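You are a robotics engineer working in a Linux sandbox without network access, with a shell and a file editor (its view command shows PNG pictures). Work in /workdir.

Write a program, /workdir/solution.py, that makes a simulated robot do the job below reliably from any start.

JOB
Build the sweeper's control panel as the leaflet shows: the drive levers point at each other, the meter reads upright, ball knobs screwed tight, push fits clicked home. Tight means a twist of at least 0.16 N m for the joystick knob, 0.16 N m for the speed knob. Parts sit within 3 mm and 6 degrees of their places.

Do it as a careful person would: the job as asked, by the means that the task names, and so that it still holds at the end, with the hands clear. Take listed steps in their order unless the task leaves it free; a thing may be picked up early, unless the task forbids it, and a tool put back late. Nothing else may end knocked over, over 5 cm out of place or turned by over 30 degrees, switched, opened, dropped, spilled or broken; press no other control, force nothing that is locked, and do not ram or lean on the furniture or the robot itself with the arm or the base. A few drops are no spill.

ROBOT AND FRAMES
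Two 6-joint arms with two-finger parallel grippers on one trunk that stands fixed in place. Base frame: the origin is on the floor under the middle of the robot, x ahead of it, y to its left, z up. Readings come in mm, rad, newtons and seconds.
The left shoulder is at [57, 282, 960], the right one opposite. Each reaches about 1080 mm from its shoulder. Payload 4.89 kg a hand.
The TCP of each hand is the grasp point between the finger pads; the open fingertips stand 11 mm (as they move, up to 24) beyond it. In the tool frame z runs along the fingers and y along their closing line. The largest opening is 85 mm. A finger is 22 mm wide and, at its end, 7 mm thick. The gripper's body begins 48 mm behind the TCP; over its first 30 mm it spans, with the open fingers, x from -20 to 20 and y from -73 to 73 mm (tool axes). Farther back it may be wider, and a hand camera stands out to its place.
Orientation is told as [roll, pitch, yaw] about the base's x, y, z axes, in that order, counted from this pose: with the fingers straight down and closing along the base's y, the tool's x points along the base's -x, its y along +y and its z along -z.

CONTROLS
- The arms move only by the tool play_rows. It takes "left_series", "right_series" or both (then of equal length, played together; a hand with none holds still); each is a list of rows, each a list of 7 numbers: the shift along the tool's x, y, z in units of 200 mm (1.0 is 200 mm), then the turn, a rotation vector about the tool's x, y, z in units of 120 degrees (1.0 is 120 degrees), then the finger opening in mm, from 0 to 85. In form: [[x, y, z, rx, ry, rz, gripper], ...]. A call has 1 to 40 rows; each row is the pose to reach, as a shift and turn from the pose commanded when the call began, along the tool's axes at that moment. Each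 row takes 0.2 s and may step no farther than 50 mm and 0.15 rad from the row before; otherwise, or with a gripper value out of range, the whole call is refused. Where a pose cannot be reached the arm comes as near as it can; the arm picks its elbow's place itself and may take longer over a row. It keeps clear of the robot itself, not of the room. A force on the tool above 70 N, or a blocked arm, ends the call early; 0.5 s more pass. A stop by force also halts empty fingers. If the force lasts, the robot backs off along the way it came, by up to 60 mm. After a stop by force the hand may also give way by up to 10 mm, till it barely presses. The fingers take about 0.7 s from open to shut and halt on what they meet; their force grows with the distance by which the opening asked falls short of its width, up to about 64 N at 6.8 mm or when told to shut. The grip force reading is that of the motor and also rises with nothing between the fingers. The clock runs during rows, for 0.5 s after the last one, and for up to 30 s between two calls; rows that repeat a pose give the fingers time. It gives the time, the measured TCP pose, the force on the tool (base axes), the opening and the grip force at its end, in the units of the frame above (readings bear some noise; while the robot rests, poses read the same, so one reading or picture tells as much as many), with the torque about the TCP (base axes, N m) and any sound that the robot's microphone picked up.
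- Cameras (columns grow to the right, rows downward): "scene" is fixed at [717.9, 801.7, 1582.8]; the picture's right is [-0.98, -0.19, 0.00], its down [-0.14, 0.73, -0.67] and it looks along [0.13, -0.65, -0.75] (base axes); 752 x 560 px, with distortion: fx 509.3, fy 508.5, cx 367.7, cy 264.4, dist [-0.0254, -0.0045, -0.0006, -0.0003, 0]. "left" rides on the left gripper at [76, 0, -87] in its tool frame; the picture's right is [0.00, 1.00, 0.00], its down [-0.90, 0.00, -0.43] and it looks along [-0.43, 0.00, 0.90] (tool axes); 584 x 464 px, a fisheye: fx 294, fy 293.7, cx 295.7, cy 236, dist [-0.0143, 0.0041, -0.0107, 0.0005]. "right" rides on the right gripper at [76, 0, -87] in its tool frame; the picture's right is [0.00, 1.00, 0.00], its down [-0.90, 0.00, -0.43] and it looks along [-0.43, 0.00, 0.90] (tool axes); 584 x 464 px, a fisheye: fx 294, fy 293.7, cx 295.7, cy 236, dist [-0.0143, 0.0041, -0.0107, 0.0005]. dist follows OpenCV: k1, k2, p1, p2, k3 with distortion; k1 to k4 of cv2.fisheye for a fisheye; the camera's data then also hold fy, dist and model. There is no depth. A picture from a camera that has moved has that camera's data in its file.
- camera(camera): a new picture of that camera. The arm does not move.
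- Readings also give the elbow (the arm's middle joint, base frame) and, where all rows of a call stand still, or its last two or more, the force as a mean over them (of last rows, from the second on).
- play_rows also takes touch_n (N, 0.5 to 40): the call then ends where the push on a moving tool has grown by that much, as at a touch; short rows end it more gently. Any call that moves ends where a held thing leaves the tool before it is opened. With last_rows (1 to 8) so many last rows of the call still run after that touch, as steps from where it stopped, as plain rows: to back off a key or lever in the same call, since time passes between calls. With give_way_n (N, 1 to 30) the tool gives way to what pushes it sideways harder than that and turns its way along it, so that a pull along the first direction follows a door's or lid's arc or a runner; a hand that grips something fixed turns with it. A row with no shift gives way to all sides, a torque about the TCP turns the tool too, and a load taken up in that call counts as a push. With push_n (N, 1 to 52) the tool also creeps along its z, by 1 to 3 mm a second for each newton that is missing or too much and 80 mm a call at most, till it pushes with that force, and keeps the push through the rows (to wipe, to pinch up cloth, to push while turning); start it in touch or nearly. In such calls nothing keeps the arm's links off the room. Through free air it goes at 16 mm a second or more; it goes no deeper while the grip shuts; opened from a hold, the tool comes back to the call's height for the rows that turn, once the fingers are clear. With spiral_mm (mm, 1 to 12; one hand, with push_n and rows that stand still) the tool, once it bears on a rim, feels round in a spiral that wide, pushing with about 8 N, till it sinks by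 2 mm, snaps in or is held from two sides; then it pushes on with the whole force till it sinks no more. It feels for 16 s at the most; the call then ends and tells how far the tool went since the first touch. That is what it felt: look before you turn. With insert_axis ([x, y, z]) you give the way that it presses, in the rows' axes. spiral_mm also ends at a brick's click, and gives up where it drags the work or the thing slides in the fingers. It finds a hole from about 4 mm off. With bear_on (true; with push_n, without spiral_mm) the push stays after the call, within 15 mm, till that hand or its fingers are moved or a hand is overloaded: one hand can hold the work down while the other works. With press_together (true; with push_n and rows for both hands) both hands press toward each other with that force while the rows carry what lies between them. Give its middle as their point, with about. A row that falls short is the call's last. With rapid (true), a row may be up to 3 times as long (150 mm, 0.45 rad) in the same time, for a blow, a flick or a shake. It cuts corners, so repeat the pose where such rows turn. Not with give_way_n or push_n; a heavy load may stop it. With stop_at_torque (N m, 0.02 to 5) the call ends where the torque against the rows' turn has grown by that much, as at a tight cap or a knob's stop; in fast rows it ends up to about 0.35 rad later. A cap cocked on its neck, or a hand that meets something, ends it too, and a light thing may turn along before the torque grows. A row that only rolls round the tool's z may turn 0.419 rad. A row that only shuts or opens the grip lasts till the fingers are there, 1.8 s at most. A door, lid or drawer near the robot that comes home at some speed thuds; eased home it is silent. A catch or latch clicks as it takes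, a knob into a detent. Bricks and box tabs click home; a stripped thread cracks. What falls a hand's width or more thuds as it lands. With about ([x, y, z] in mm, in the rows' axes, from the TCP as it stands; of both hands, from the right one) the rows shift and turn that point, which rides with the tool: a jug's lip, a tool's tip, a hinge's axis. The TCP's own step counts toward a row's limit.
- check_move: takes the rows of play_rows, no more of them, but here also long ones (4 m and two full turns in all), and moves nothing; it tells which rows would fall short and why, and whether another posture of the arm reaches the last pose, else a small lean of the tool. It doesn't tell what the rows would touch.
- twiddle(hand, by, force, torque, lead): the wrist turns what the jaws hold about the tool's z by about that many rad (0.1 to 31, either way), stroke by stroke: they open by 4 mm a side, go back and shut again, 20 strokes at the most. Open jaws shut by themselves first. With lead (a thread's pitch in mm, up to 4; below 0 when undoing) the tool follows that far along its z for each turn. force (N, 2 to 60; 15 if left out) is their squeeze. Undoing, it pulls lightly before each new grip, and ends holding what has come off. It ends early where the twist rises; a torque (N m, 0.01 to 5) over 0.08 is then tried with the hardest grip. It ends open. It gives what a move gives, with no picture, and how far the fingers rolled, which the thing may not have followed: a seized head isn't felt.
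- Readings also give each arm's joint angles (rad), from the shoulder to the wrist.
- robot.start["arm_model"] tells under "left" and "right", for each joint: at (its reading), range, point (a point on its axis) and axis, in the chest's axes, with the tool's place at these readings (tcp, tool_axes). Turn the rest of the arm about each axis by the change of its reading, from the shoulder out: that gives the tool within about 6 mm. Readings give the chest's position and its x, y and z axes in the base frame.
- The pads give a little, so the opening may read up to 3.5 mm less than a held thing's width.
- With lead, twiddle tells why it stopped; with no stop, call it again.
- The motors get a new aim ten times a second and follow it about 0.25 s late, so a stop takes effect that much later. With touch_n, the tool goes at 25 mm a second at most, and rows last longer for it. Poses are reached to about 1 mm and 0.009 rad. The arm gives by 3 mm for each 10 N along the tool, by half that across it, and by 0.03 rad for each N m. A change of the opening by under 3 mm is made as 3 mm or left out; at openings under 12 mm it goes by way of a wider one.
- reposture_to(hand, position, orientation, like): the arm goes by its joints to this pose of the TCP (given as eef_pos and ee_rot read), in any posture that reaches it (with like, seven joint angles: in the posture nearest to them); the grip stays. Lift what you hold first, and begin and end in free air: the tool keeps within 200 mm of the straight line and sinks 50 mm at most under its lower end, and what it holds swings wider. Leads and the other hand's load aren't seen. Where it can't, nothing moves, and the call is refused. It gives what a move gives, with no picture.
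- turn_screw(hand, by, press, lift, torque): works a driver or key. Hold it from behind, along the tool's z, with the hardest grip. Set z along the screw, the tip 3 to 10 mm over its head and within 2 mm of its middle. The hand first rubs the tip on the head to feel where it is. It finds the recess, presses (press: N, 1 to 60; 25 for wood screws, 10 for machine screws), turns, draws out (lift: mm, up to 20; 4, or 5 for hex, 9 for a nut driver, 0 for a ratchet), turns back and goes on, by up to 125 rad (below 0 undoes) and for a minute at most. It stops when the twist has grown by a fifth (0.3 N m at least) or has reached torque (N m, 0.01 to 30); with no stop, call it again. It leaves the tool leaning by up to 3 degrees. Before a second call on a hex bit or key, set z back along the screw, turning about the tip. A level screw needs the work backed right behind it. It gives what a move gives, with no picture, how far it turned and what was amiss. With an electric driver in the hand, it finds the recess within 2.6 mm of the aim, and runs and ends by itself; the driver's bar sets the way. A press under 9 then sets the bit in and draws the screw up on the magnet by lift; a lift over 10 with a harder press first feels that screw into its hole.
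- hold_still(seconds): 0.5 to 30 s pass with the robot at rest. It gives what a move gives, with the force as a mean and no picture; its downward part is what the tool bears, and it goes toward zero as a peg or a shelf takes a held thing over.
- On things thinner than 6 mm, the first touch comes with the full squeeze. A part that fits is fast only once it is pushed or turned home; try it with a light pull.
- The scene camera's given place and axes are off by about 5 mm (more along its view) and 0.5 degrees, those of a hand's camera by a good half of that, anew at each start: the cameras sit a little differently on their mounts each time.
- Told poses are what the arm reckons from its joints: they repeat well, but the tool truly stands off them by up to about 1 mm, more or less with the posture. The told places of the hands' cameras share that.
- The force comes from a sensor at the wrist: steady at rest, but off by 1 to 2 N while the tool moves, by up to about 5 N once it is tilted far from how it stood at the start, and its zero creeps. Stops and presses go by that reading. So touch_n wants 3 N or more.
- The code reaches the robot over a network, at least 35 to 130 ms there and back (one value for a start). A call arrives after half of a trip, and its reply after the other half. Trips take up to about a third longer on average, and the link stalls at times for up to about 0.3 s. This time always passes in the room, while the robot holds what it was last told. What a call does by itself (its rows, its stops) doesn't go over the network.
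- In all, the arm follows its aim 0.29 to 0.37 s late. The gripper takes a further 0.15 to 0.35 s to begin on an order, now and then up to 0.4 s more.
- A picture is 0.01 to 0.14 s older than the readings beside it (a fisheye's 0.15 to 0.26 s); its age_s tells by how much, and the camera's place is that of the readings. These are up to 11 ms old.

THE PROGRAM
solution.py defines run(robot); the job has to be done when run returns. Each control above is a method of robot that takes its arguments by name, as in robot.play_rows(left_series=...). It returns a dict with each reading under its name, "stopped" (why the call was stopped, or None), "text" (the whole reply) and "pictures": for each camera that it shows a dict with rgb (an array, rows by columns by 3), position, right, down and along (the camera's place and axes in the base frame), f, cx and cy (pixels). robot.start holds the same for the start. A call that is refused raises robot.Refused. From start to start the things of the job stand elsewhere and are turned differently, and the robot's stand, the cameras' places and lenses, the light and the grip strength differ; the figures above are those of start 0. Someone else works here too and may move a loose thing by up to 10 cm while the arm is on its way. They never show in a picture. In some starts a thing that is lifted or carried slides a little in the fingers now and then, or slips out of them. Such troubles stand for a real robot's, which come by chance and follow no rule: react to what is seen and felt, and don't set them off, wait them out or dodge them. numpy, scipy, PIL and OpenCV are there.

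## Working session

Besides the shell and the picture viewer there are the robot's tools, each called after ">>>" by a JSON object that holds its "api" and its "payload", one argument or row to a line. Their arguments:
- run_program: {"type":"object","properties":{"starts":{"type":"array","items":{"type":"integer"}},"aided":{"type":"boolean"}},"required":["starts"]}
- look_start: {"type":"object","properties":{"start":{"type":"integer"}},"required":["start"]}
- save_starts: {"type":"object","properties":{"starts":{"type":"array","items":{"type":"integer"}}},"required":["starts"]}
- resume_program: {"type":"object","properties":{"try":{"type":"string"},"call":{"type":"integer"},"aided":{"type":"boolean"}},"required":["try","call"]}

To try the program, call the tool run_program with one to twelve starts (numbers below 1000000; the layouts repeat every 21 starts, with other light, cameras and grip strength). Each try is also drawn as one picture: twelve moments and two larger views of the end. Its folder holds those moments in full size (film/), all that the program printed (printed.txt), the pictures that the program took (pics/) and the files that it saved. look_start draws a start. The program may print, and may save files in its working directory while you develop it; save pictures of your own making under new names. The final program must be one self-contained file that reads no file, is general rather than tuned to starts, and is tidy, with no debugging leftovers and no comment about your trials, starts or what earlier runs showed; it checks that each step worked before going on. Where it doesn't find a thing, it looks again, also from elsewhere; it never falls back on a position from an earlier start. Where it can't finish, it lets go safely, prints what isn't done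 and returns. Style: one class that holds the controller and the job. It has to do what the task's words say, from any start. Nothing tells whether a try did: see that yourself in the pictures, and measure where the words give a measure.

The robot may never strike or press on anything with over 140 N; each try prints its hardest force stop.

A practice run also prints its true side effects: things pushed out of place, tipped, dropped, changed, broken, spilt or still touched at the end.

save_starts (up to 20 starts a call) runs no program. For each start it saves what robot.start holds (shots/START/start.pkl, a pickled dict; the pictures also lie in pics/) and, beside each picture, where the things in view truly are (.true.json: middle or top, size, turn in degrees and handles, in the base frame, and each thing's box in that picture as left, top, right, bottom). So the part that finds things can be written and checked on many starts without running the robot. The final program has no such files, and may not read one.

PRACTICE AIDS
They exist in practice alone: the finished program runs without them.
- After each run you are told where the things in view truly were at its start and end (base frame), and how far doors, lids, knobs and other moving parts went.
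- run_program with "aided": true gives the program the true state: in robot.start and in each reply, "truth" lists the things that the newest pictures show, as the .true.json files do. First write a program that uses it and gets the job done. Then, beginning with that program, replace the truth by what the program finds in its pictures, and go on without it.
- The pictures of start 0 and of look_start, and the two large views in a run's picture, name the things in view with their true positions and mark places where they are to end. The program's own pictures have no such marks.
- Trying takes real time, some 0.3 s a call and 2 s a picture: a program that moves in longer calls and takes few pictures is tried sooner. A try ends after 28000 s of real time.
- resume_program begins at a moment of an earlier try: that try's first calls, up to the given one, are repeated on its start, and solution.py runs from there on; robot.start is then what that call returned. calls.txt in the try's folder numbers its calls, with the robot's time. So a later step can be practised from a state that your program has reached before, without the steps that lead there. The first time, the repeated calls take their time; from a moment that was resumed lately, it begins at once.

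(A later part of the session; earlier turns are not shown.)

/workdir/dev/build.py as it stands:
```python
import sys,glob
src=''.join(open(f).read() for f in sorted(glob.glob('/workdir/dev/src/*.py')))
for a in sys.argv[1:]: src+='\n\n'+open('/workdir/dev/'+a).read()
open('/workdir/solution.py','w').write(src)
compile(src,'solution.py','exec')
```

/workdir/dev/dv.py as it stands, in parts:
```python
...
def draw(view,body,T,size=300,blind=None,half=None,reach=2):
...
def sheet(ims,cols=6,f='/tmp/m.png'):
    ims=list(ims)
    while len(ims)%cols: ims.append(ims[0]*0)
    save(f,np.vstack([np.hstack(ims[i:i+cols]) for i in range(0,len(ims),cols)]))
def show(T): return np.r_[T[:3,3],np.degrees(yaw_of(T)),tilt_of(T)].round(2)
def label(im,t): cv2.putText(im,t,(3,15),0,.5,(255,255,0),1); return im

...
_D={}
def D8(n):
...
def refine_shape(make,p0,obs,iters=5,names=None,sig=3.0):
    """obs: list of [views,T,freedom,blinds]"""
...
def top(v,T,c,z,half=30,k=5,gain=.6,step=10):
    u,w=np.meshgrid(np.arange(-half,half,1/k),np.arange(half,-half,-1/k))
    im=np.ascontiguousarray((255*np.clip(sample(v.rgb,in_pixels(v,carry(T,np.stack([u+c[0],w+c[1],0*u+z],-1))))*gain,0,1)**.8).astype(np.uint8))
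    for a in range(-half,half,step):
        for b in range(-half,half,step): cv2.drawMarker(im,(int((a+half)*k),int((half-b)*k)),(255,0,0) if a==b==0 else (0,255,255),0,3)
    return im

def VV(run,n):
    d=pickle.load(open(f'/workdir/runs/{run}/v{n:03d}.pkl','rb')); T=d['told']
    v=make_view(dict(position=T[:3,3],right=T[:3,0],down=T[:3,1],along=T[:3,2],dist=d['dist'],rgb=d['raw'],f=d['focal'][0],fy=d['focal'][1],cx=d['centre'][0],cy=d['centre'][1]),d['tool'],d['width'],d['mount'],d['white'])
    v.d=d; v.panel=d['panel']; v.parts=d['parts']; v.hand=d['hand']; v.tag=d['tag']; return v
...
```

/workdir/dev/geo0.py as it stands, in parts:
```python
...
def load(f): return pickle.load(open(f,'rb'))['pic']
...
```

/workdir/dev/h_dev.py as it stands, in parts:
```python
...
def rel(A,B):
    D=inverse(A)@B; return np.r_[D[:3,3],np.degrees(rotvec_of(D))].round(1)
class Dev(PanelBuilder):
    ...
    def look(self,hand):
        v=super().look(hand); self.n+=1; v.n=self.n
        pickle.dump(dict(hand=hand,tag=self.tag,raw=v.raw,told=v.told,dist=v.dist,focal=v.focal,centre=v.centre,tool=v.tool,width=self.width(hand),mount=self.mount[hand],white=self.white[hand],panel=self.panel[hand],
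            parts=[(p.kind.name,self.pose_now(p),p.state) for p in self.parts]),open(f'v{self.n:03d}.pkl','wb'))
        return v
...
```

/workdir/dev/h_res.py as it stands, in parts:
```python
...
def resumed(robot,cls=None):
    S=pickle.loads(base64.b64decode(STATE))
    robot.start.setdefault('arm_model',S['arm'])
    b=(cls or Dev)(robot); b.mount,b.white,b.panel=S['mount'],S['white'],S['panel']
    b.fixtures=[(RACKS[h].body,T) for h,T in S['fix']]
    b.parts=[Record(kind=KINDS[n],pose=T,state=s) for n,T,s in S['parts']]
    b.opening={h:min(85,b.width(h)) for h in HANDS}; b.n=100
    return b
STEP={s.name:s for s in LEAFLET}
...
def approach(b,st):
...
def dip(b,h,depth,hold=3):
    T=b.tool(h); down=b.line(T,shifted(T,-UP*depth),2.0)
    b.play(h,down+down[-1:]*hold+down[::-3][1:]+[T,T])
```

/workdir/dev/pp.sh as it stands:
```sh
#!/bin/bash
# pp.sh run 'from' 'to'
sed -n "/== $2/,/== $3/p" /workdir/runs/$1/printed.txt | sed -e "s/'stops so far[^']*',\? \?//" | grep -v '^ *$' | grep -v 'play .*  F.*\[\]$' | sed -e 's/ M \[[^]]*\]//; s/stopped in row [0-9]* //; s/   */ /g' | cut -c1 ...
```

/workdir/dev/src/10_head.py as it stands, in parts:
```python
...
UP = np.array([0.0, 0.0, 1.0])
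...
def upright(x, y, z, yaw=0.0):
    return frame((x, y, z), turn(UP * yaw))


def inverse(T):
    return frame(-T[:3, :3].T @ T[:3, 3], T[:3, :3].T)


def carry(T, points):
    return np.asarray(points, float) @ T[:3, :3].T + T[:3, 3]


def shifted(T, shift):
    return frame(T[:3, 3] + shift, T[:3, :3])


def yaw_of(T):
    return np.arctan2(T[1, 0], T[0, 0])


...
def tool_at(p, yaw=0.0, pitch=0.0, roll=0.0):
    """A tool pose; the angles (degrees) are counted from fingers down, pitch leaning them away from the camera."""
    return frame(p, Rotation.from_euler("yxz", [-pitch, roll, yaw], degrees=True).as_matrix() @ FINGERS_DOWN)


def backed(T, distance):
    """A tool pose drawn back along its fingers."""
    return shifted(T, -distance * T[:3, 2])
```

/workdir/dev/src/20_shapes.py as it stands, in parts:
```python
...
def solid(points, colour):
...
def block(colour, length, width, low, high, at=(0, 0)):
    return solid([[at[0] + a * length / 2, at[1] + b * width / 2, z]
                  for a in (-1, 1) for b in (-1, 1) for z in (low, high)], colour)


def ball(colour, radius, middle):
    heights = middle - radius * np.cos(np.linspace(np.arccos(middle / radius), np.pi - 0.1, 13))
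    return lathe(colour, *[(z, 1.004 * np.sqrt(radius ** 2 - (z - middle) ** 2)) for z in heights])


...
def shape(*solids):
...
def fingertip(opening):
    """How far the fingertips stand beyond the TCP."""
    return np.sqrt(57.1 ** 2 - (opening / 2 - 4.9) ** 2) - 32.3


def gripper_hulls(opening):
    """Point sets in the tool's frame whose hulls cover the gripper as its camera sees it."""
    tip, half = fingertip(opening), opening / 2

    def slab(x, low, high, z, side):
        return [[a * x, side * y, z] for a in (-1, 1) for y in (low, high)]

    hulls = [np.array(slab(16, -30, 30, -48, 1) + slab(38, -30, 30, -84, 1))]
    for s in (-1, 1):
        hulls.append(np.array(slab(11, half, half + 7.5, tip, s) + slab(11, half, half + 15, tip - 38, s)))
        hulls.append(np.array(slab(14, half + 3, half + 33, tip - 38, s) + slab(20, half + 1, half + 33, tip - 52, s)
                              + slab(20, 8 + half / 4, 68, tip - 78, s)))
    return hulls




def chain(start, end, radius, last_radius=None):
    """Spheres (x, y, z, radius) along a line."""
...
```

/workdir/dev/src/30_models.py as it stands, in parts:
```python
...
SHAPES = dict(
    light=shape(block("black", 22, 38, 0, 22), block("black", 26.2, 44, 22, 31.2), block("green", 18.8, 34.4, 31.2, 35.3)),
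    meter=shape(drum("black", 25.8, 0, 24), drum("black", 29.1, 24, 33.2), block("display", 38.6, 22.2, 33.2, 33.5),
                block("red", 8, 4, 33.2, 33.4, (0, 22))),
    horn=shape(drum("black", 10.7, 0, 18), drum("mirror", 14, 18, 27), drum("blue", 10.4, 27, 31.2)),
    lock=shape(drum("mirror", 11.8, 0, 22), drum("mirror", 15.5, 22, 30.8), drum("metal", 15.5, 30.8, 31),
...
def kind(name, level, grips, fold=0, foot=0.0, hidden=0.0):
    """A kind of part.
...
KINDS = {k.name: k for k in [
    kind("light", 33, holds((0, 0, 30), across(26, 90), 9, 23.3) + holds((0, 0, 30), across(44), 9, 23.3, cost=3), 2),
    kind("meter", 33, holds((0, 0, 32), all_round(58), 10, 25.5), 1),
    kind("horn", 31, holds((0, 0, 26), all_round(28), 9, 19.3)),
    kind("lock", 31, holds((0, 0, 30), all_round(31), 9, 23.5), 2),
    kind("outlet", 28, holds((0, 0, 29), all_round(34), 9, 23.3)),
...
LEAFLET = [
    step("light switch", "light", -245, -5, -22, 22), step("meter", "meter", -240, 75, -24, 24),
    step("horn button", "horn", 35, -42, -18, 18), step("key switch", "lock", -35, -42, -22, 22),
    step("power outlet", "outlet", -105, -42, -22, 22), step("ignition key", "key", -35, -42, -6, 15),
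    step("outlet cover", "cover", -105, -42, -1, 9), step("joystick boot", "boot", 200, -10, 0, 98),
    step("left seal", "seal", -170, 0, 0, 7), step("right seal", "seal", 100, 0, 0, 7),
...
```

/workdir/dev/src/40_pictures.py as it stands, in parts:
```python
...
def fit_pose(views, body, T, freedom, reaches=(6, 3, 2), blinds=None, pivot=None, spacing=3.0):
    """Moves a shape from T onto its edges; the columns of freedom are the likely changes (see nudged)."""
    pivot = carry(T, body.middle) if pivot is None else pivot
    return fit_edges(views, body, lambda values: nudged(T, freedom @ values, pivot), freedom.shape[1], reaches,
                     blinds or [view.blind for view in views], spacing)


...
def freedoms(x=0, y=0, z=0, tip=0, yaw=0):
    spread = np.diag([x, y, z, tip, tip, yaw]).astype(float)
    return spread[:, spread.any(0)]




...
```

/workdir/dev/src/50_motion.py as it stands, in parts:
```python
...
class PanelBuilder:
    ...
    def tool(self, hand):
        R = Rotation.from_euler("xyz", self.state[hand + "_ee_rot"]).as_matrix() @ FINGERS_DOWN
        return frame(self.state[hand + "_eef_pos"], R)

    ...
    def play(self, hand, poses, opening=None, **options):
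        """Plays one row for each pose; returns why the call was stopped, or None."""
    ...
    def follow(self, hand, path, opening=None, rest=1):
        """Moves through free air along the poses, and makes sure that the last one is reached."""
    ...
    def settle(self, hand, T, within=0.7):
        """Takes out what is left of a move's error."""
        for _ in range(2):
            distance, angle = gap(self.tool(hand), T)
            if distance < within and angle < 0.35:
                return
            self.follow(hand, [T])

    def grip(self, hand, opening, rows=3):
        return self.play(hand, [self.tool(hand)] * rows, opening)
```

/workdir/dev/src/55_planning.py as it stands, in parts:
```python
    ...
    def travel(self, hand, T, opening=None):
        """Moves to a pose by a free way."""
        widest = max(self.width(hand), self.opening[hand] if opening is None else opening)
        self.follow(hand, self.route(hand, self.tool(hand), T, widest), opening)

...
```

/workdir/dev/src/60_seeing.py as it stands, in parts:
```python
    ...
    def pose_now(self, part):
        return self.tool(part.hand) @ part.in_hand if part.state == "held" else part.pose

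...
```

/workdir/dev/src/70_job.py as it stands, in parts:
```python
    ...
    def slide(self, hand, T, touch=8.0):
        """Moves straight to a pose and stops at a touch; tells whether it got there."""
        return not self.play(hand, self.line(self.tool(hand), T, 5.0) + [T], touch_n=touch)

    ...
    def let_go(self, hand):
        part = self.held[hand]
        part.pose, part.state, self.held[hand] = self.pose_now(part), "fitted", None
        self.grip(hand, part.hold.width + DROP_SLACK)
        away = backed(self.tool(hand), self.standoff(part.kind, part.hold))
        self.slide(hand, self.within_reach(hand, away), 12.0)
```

View /tmp/m.png

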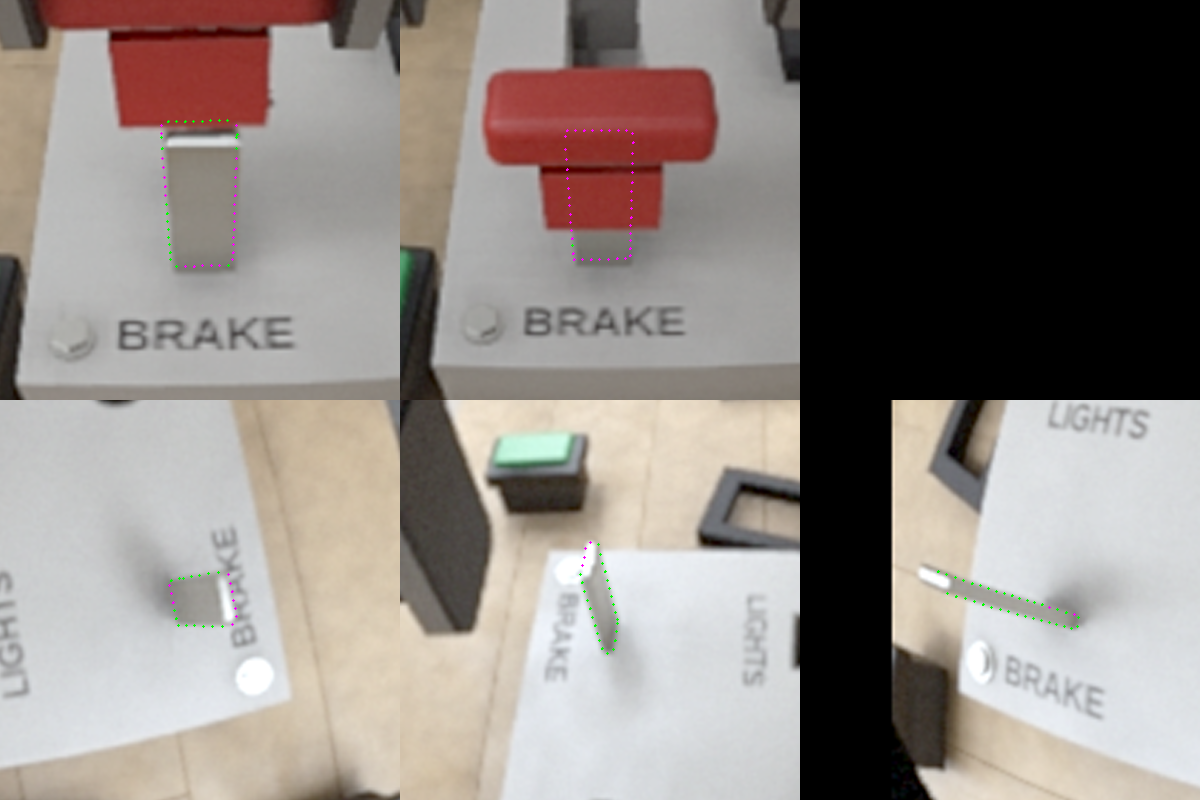

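```bash
cd /workdir/dev; cat > t16.py <<'EOF'
exec(open('/workdir/dev/dv.py').read())
ims=[]
ST={s.kind.name:s for s in LEAFLET}
for run,n,k in [('011_start34',109,'brake'),('011_start34',111,'brake'),('011_start34',101,'speed'),('011_start34',102,'speed'),('011_start34',103,'speed'),('011_start34',105,'speed'),('011_start34',106,'joystick'),('011_start34',106,'speed')]:
    v=VV(run,n); P=v.panel; T=P@ST[k].place
    f=fit_pose([v],SHAPES[k],T,freedoms(.5,.5,6),(12,6,3,2))
    print(n,k,show(inverse(P)@f.pose),f.seen,round(f.support,2))
    ims.append(draw(v,SHAPES[k],f.pose,300))
sheet(ims,4)
EOF
python t16.py
```

```text
109 brake [-244.91  -90.04   24.62    0.      0.  ] 85 0.6
111 brake [-245.  -90.   28.   -0.    0.] 0 0.0
101 speed [164.99  85.03  41.41   0.     0.  ] 68 0.2
102 speed [164.76  84.94  40.5    0.     0.  ] 68 0.61
103 speed [164.88  84.81  40.5    0.     0.  ] 53 0.86
105 speed [165.03  85.02  40.08   0.     0.  ] 36 0.69
106 joystick [200.06 -10.16  85.83   0.     0.  ] 62 0.86
106 speed [165.07  85.02  39.94   0.     0.  ] 34 0.81
```

View /tmp/m.png

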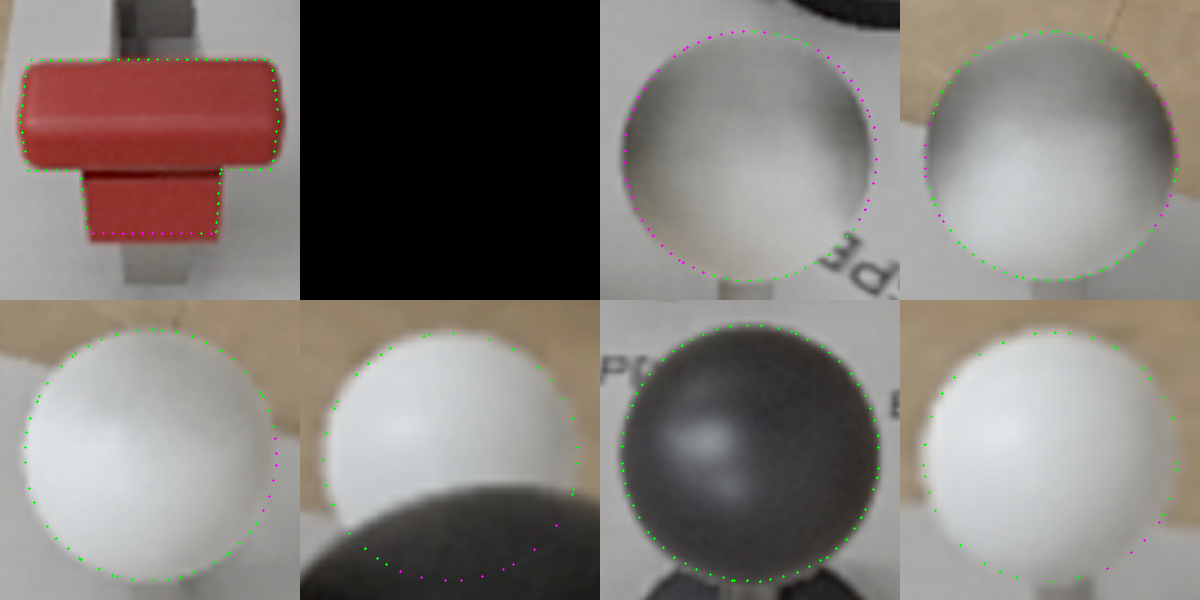

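```bash
cd /workdir/dev; cat > h_exp2.py <<'EOF'
def thumb(b,h,p,yaw,opening,depths):
    T=backed(tool_at(p,yaw),fingertip(opening)); b.loud=False
    b.travel(h,shifted(T,UP*45),opening+4); b.grip(h,opening); b.settle(h,shifted(T,UP*8)); b.loud=True
    b.slide(h,shifted(T,-UP*6),4.0); print('   touch at',(b.tool(h)[:3,3]-T[:3,3]))
    for d in depths: dip(b,h,d)
    b.slide(h,shifted(T,-UP*8),4.0); print('   touch at',(b.tool(h)[:3,3]-T[:3,3])); b.loud=False
    b.follow(h,[shifted(T,UP*45)])
def run(robot):
    b=resumed(robot); h='right'
    b.follow(h,[backed(b.tool(h),45)])
    P=b.panel[h]; yaw=np.degrees(yaw_of(P))
    print('== seal'); thumb(b,h,carry(P,(100,0,10.5)),yaw+90,28,(8,16))
    for p in b.parts:
        if p.kind.name=='light': p.pose=upright(703,327,750,np.radians(-98))
    for hold in KINDS['brake'].holds: hold.width+=1.5
    for name in ('brake handle','light switch'):
        h,part,at=approach(b,STEP[name])
        for _ in range(2):
            if rel(b.goal,b.pose_now(part))[2]>4: b.play(h,[b.tool(h)]*3,push_n=8,spiral_mm=4); b.slide(h,at(-12),5.0)
        for d in (3,5,7,9,12,15):
            dip(b,h,d)
            if 'snap' in b.state['text']: break
        b.slide(h,at(-12),5.0)
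        b.slide(h,at(8),4.0)
        b.let_go(h); b.look(h)
    h,part,at=approach(b,STEP['right drive lever'])
    if rel(b.goal,b.pose_now(part))[2]>10: b.play(h,[b.tool(h)]*3,push_n=8,spiral_mm=4); b.slide(h,at(-12),5.0)
    G=b.tool(h); b.let_go(h); A=b.tool(h)
    thumb(b,h,carry(b.panel[h],(100-33,0,-31+132.6)),yaw+90,0,(8,16))
    b.travel(h,A,36); b.slide(h,G); b.grip(h,10); b.loud=True; b.slide(h,shifted(G,UP*8),6.0); print(b.tool(h)[2,3]-G[2,3]); b.slide(h,G); b.grip(h,36); b.slide(h,A)
EOF
python build.py h_dev.py h_state.py h_res.py h_exp2.py
```

```text
(no output)
```

>>> {"api": "resume_program", "payload": {
  "try": "010_start34",
  "call": 185
}}

```text
start 34: the program ran to its end; ended at 683 s after 86 calls; force stops 0; side effects: none; picture: runs/012_start34/film.png
truly, at the start (base frame, mm): control panel middle [796.0, 18.0, 819.0], turned -92.0 degrees; drive lever middle [876.0, 463.0, 835.0], turned -95.0 degrees; lever seal middle [768.0, 467.0, 755.0], turned -77.0 degrees; drive lever middle [936.0, 457.0, 835.0], turned -95.0 degrees; lever seal middle [771.0, 352.0, 755.0], turned -106.0 degrees; joystick boot middle [800.0, -509.0, 769.0], turned -86.0 degrees; grab bar middle [1110.0, -240.0, 822.0], turned -92.0 degrees; grab bar middle [1040.0, -238.0, 822.0], turned -92.0 degrees; hand rest middle [994.0, 442.0, 812.0], turned -95.0 degrees; battery meter middle [672.0, 514.0, 767.0], turned -108.0 degrees; light switch middle [664.0, 372.0, 768.0], turned -91.0 degrees; horn button middle [719.0, -371.0, 766.0], turned -80.0 degrees; key switch middle [635.0, -348.0, 766.0], turned -84.0 degrees; ignition key middle [667.0, -448.0, 775.0], turned -103.0 degrees; power outlet middle [775.0, -317.0, 765.0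], turned -123.0 degrees; outlet cover middle [846.0, -446.0, 760.0], turned -106.0 degrees
truly, at the end (base frame, mm): control panel middle [795.0, 18.0, 819.0], turned -92.0 degrees; drive lever middle [795.0, -23.0, 842.0], turned 88.0 degrees; lever seal middle [800.0, 188.0, 795.0], turned -92.0 degrees; drive lever middle [936.0, 457.0, 835.0], turned -95.0 degrees; lever seal middle [792.0, -82.0, 795.0], turned -92.0 degrees; joystick boot middle [780.0, -182.0, 809.0], turned -59.0 degrees; grab bar middle [1110.0, -240.0, 822.0], turned -92.0 degrees; grab bar middle [1040.0, -238.0, 822.0], turned -92.0 degrees; hand rest middle [994.0, 442.0, 812.0], turned -95.0 degrees; battery meter middle [877.0, 256.0, 783.0], turned -91.0 degrees; light switch middle [798.0, 263.0, 786.0], turned -92.0 degrees; horn button middle [752.0, -16.0, 789.0], turned -51.0 degrees; key switch middle [754.0, 54.0, 784.0], turned -84.0 degrees; ignition key middle [754.0, 54.0, 805.0], turned -92.0 degrees; power outlet middle [757.0, 125.0, 783.0], turned -94.0 degrees; outlet cover middle [757.0, 125.0, 800.0], turned -62.0 degrees
d in row 8 (left): touch']
   [580] play  [-0.2  0.1  1.4  0.1  0.2 -0.1] F [2.1 1.  0.1] M [ 1.6  0.1 -0.2] w 45.1 g 33.9 []
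   [583] play  [-0.1  0.1  1.4  0.1  0.2 -0.1] F [2.3 1.3 0.1] M [ 1.5 -0.1 -0.2] w 45.1 g 33.4 []
   [586] play  [-0.1  0.1  1.4  0.1  0.2 -0.1] F [ 2.2  1.4 -0.2] M [ 1.7  0.  -0.2] w 45.1 g 33.2 []
   [588] play  [-0.1  0.2  1.4  0.1  0.2 -0.1] F [1.6 1.3 0. ] M [ 1.9 -0.3 -0.4] w 45.1 g 33.3 []
   [592] play  [-0.6  0.4  0.2  0.1  0.3 -0. ] F [ 2.3  2.9 -2.2] M [ 2.4  0.3 -0.1] w 45.1 g 33.9 ['heard: snap']
   [593] play touch=5 [-0.6  0.4  0.2  0.1  0.2 -0. ] F [1.3 0.2 0. ] M [ 1.3  0.6 -0.1] w 45.1 g 33.4 ['stopped in row 3 (left): touch']
   [594] play touch=4 [-0.7  0.3  0.2 -0.   0.2 -0. ] F [ 0.6 -0.1 -0.6] M [ 1.3  0.5 -0.1] w 45.1 g 33.5 ['stopped in row 2 (left): touch']
   [595] play   F [ 1.2 -0.5  0. ] M [ 0.7  1.6 -0.1] w 54.0 g 0.1 []
   [597] play touch=12  F [ 0.7 -0.6 -0.7] M [ 0.9  1.  -0.3] w 54.0 g 0.0 []
== right drive lever 597
   measure v107 d=[ 1.3  0.2  0.   0.1 -0.6  0.1] seen 214 s 0.90 a 1.00
   picked tilt 1 w 21.2 20
   inhand v108 d=[-3.5 -0.   0.8  0.1  0.  -0. ] seen 219 s 0.83 a 1.00
   panel d=[ 0.4 -0.5  0. ] yaw -0.1 seen 262 s 0.94
   [622] play touch=5 [-0.3 -0.4 26.9 -0.  -0.1  0.2] F [ 0.9 -0.6 -2.3] M [-0.3  1.4 -0.1] w 21.2 g 37.6 ['stopped in row 5 (left): touch']
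   [642] play push_=8 spira=4 [-1.2 -0.5 -6.1  0.5 -0.7 -2.5] F [-8.4  7.7  8.3] M [3.4 2.9 1.3] w 21.2 g 37.3 ['the left went: [1.3, -1.5, 0.0]']
   [643] play touch=5 [-1.7 -0.8 -6.   0.5 -0.4 -2. ] F [-1.5 -0.1  0.4] M [-1.5 -1.7  2.3] w 21.2 g 37.9 ['stopped in row 3 (left): touch']
   [645] play   F [ 0.5 -0.8 -0.5] M [1.2 0.8 0. ] w 28.3 g 0.0 []
   [648] play touch=12  F [ 0.3  0.  -0.6] M [ 0.   0.4 -0.1] w 28.8 g 0.0 []
   [657] play touch=4  F [0.5 0.2 0.9] M [-0.2  0.9  0. ] w 0.0 g 31.6 ['stopped in row 4 (left): touch']
   touch at [ 0.5 -0.1 -2. ]
   [660] play   F [ 0.7 -0.2  0.5] M [0.3 0.9 0.1] w 0.0 g 30.8 []
   [664] play   F [ 0.6 -0.2  0.6] M [0.1 0.7 0.1] w 0.0 g 31.6 []
   [665] play touch=4  F [0.4 0.2 0.8] M [ 0.1  0.8 -0.1] w 0.0 g 31.4 ['stopped in row 3 (left): touch']
   touch at [ 0.4 -0.1 -2. ]
   [677] play touch=6  F [ 0.6 -0.1 -2.5] M [-0.8  1.4 -0.2] w 21.2 g 38.8 []
8.5
   [678] play touch=8  F [-1.3 -2.3  0. ] M [-1.3  1.6  0.3] w 21.2 g 39.3 []
   [680] play   F [ 0.7 -0.8 -1. ] M [1.2 1.1 0. ] w 35.7 g 0.1 []
   [683] play touch=8  F [ 0.6 -0.7 -0.7] M [ 1.1  1.  -0.2] w 35.7 g 0.0 []
```

```bash
cd /workdir; sed -e 's/ M \[[^]]*\]//; s/stopped in row [0-9]* //; s/   */ /g' runs/012_start34/printed.txt | head -38 | cut -c1-200
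```

```text
== seal
 [493] play touch=4 F [0.3 0.1 1.3] w 27.5 g 0.4 ['(right): touch']
 touch at [0.1 0.2 0.4]
 [495] play F [ 0.2 -0.4 0.9] w 27.5 g 0.0 []
 [499] play F [ 0.2 -0.9 0.9] w 27.5 g 0.1 []
 [500] play touch=4 F [-0.1 -0.5 0.9] w 27.5 g 0.0 ['(right): touch']
 touch at [0.1 0.3 0.4]
== brake handle 501
 measure v101 d=[-0.6 0.8 0. 0. 0. 0.7] seen 81 s 0.76 a 0.95
 picked tilt 15 w 46.0 45.0
 inhand v102 d=[-0.9 -0.3 0.2 -0.5 0.2 -1. ] seen 80 s 0.53 a 0.98
 panel d=[ 0.2 -1. 0. ] yaw -0.2 seen 173 s 0.78
 [522] play touch=5 [ 0.3 -0.1 16. -0.1 -0.4 0.2] F [-2.1 -0.1 -0.8] w 46.0 g 35.1 ['(right): touch']
 [530] play push_=8 spira=4 [ 0.4 -1.3 -0.6 -2.5 -0.7 -0.5] F [-1.7 0.1 1.4] w 46.0 g 35.5 ['the right went: [0.2, 0.0, -16.8]', '(right): sank']
 [531] play touch=5 [ 0.4 -0.9 -0.9 -1.2 -0.4 -0.5] F [-1.5 -0.2 1.2] w 46.0 g 35.0 ['(right): touch']
 [533] play [ 0.4 -0.7 -1.2 -0.9 -0.3 -0. ] F [-3.8 -2.3 0. ] w 46.0 g 34.9 []
 [536] play [ 0.4 -0.7 -1.2 -0.9 -0.3 -0. ] F [-3.7 -2.1 -0.1] w 46.0 g 35.6 []
 [538] play [ 0.4 -0.7 -1.2 -0.9 -0.3 -0. ] F [-4. -1.8 -0.1] w 46.0 g 35.0 []
 [541] play [ 0.4 -0.7 -1.2 -0.9 -0.3 -0. ] F [-3.9 -2.2 0.2] w 46.0 g 35.2 []
 [545] play [ 0.4 -0.7 -1.2 -0.9 -0.3 -0. ] F [-4.3 -1.9 0.2] w 46.0 g 34.7 []
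 [548] play [ 0.4 -0.7 -1.2 -0.9 -0.3 -0. ] F [-3.8 -2. 0. ] w 46.0 g 35.4 []
 [549] play touch=5 [ 0.3 -0.7 -1.3 -0.5 0. 0.1] F [-1.6 -0.1 0.9] w 46.0 g 34.6 ['(right): touch']
 [551] play touch=4 [ 0.4 -0.7 1.2 -0.1 -0.3 -0. ] F [-1. -0.2 -0.8] w 46.0 g 35.2 ['(right): touch']
 [552] play F [-0.9 0.1 -0.8] w 54.8 g 0.0 []
 [555] play touch=12 F [-1.3 -0.2 -1.2] w 54.8 g 0.1 []
== light switch 555
 measure v104 d=[ 0.3 -1.4 0. 0. 0. 0.6] seen 110 s 0.62 a 0.82
 picked tilt 0 w 45.1 44
 inhand v105 d=[ 0.2 -0.9 -0.1 -0. 0.1 0.5] seen 124 s 0.65 a 0.92
 panel d=[ 0.3 -0.1 0. ] yaw 0.0 seen 197 s 0.83
 [578] play touch=5 [-0.1 0.2 1.4 -0. 0.1 -0.1] F [ 0.8 -0.1 0.4] w 45.1 g 33.5 ['(left): touch']
 [580] play [-0.2 0.1 1.4 0.1 0.2 -0.1] F [2.1 1. 0.1] w 45.1 g 33.9 []
 [583] play [-0.1 0.1 1.4 0.1 0.2 -0.1] F [2.3 1.3 0.1] w 45.1 g 33.4 []
 [586] play [-0.1 0.1 1.4 0.1 0.2 -0.1] F [ 2.2 1.4 -0.2] w 45.1 g 33.2 []
 [588] play [-0.1 0.2 1.4 0.1 0.2 -0.1] F [1.6 1.3 0. ] w 45.1 g 33.3 []
 [592] play [-0.6 0.4 0.2 0.1 0.3 -0. ] F [ 2.3 2.9 -2.2] w 45.1 g 33.9 ['heard: snap']
 [593] play touch=5 [-0.6 0.4 0.2 0.1 0.2 -0. ] F [1.3 0.2 0. ] w 45.1 g 33.4 ['(left): touch']
 [594] play touch=4 [-0.7 0.3 0.2 -0. 0.2 -0. ] F [ 0.6 -0.1 -0.6] w 45.1 g 33.5 ['(left): touch']
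```

```bash
cd /workdir/dev; cat > t16.py <<'EOF'
exec(open('/workdir/dev/dv.py').read())
ims=[]
ST={s.kind.name:s for s in LEAFLET}
mk=lambda a,b,c,d,e,f: shape(block("red", a, b, 0, c), block("red", d, e, c, f))
obs=[]
for run,n,k in [('011_start34',109,'brake'),('012_start34',103,'brake'),('012_start34',105,'brake'),('012_start34',106,'brake')]:
    v=VV(run,n); P=v.panel; T=P@ST[k].place
    f=fit_pose([v],SHAPES[k],T,freedoms(.5,.5,6),(12,6,3,2))
    print(n,k,show(inverse(P)@f.pose),f.seen,round(f.support,2))
    ims.append(draw(v,SHAPES[k],f.pose,300))
for run,n in [('012_start34',101),('012_start34',102),('010_start35',54),('010_start36',54)]:
    v=VV(run,n); T=[T for nm,T,s in v.parts if nm=='brake'][0]; f=fit_pose([v],SHAPES['brake'],T,freedoms(2,2,yaw=2)); ims.append(draw(v,SHAPES['brake'],f.pose,300))
sheet(ims,4)
EOF
python t16.py
```

```text
109 brake [-244.91  -90.04   24.62    0.      0.  ] 85 0.6
103 brake [-244.86  -90.01   25.48    0.      0.  ] 92 0.59
105 brake [-244.94  -90.01   26.92   -0.      0.  ] 60 0.59
106 brake [-244.94  -90.01   26.73   -0.      0.  ] 56 0.58
```

View /tmp/m.png

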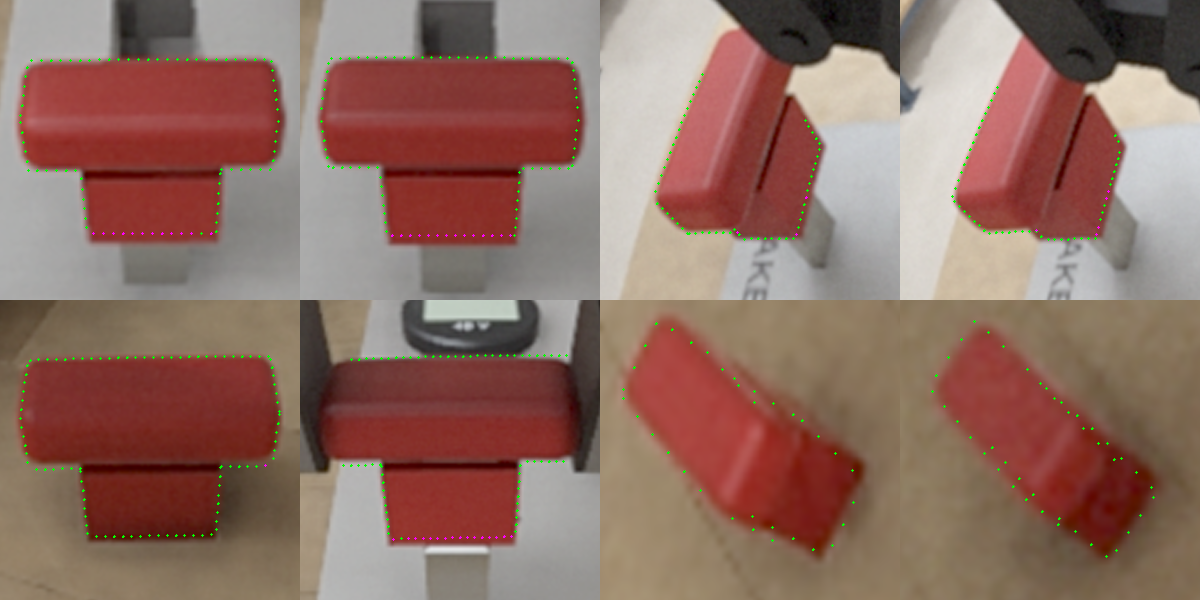

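```bash
cd /workdir/dev
cat > t16.py <<'EOF'
exec(open('/workdir/dev/dv.py').read())
ims=[]
for run in ['010_start33','010_start34','010_start35','010_start36']:
    F=pickle.load(open(f'/workdir/runs/{run}/fits.pkl','rb'))
    for what,name,n,T,T0 in F:
        if name=='lock':
            v=VV(run,n); ims.append(label(top(v,upright(*T[:3,3],-np.pi/2),(0,0),31,20,5,.4),f'{run[-2:]} {what} {show(T)[3]:.0f}'))
    for what,name,n,T,T0 in F:
        if (name,what) in [('key','inhand'),('boot','inhand'),('meter','measure')]:
            v=VV(run,n); ims.append(draw(v,SHAPES[name],T,200))
sheet(ims,6)
EOF
python t16.py
```

```text
(no output)
```

View /tmp/m.png

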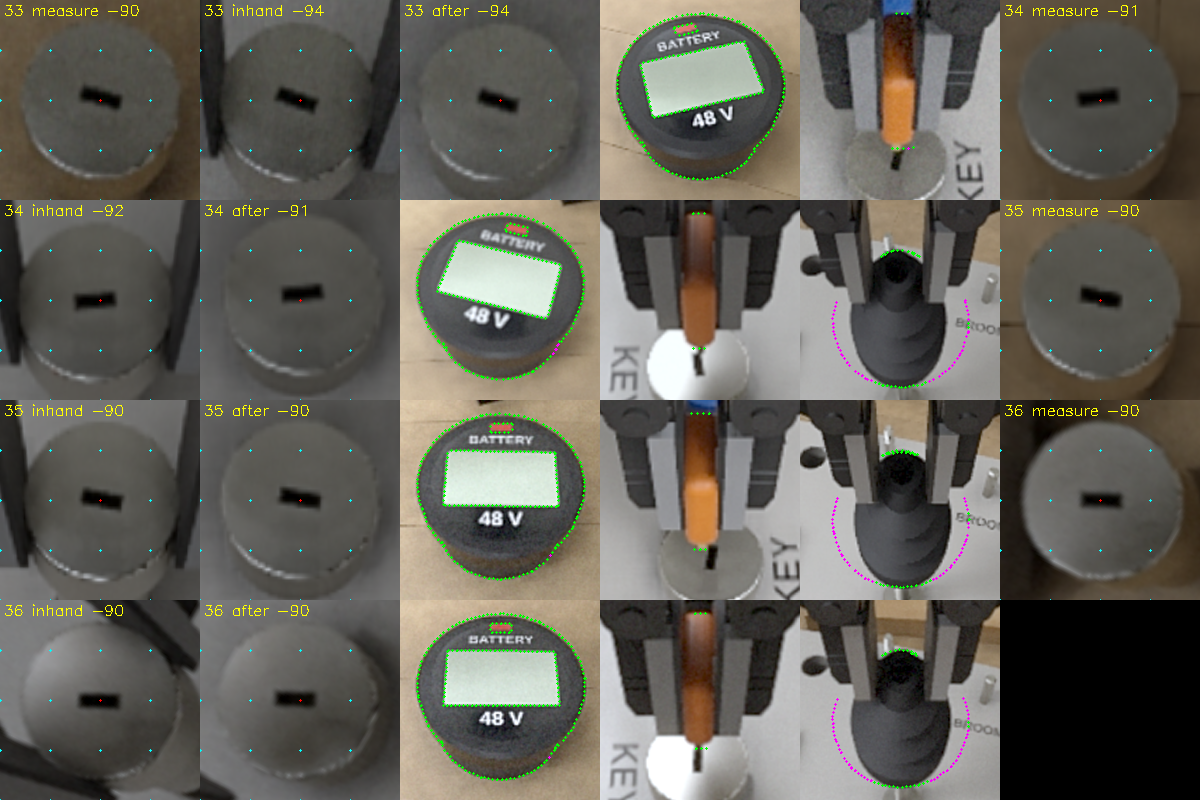

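```bash
cd /workdir/dev; ./pp.sh 010_start33 'brake' 'broom'; cat > t16.py <<'EOF'
exec(open('/workdir/dev/dv.py').read())
ims=[]
run='010_start33'
F=pickle.load(open(f'/workdir/runs/{run}/fits.pkl','rb'))
for what,name,n,T,T0 in F:
    if name=='brake':
        v=VV(run,n); ims.append(draw(v,SHAPES[name],T0,400,half=200)); print(show(T0))
        for k in (13,14,15): ims.append(draw(VV(run,k),SHAPES[name],T0,400,half=60))
sheet(ims,4)
EOF
python t16.py
```

```text
== brake handle 610
 measure v54 d=[0. 0. 0. 0. 0. 0.] seen 80 s 0.00 a 0.11
 TROUBLE it is not where it was
== broom knob 621
[ 955.7  -430.04  750.   -122.08    0.  ]
```

View /tmp/m.png

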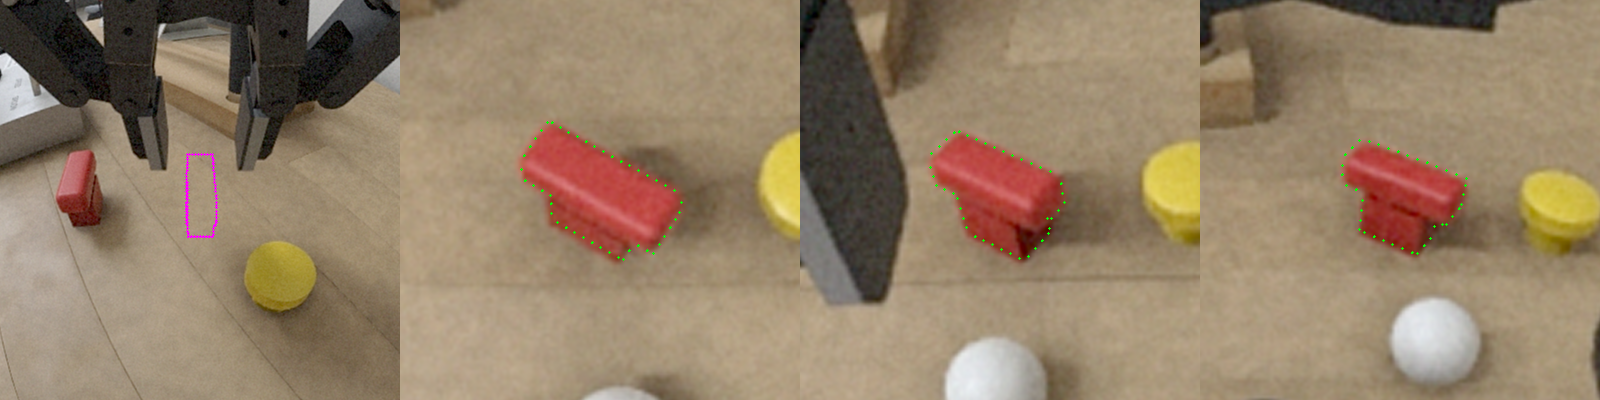

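```bash
cd /workdir/dev; python - <<'EOF'
import re
p='src/20_shapes.py'; s=open(p).read()
s=s.replace('''def ball(colour''','''def cushion(colour, length, width, low, high, rim):
    """A block whose edges are taken off by rim."""
    return solid(np.vstack([block(colour, length - 2 * a, width - 2 * b, low + c, high - c).points
                            for a, b, c in rim * (1 - np.eye(3))]), colour)


def ball(colour''').replace('''    return hulls




''','''    return hulls


''')
open(p,'w').write(s)
EOF
cat > t16.py <<'EOF'
exec(open('/workdir/dev/dv.py').read())
mk=lambda a,b,c,d,e,f,r: shape(block("red", a, b, 0, c), cushion("red", d, e, c, f, r))
obs=[]
for run,ns in [('012_start34',[101]),('011_start34',[107]),('010_start35',[13,14,15]),('010_start36',[13,14,15]),('010_start33',[13,14,15]),('010_start34',[54])]:
    vs=[VV(run,n) for n in ns]; T=[T for nm,T,s in (vs[0] if ns[0]>20 else VV(run,20)).parts if nm=='brake'][0]; obs.append([vs,T,freedoms(2,2,yaw=2),None])
for run,ns in [('011_start34',[109]),('012_start34',[103,105,106])]:
    vs=[VV(run,n) for n in ns]; obs.append([vs,vs[0].panel@upright(-245,-90,26),freedoms(.5,.5,2,yaw=1),None])
p=refine_shape(mk,[24,14,20,44,16,34,2],obs)
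print([show(inverse(o[0][0].panel)@o[1]) for o in obs[-2:]])
EOF
python t16.py
```

```text
  support [0.82 0.92] 8 p [24.9, 17.7, 19.9, 44.9, 17.1, 34.2, 2.5] sd [0.2, 0.5, 0.5, 0.2, 0.5, 0.4, 0.3]
[array([-244.58,  -91.19,   25.96,    0.5 ,    0.  ]), array([-244.45,  -92.38,   27.7 ,    0.32,    0.  ])]
```

```bash
cd /workdir/dev; cat > t16.py <<'EOF'
exec(open('/workdir/dev/dv.py').read())
for n in range(21,33):
    D=D8(n); P=D.panel['left']
    BL=shape(block("metal", 14, 3.5, 0, 44, (-245, -90)))
    BL=shape(block("steel", 14, 3.5, 0, 44, (-245, -90)))
    f=fit_pose(D.views[:3],BL,P,freedoms(1.5,1.5),(4,3,2)); print(n,(inverse(P)@f.pose)[:2,3],f.seen,round(f.support,2),end=' | ')
    _D.clear()
EOF
python t16.py
```

```text
21 [0.13 0.23] 71 0.72 | 22 [0.35 0.37] 61 0.65 | 23 [0.31 0.36] 80 0.74 | 24 [0.04 0.05] 59 0.74 | 25 [0.38 0.11] 74 0.77 | 26 [0.5  0.18] 58 0.7 | 27 [0.23 0.17] 59 0.74 | 28 [0.23 0.12] 77 0.78 | 29 [0.3  0.18] 72 0.69 | 30 [0.26 0.31] 65 0.72 | 31 [0.16 0.34] 81 0.72 | 32 [0.31 0.23] 59 0.8 | 
```

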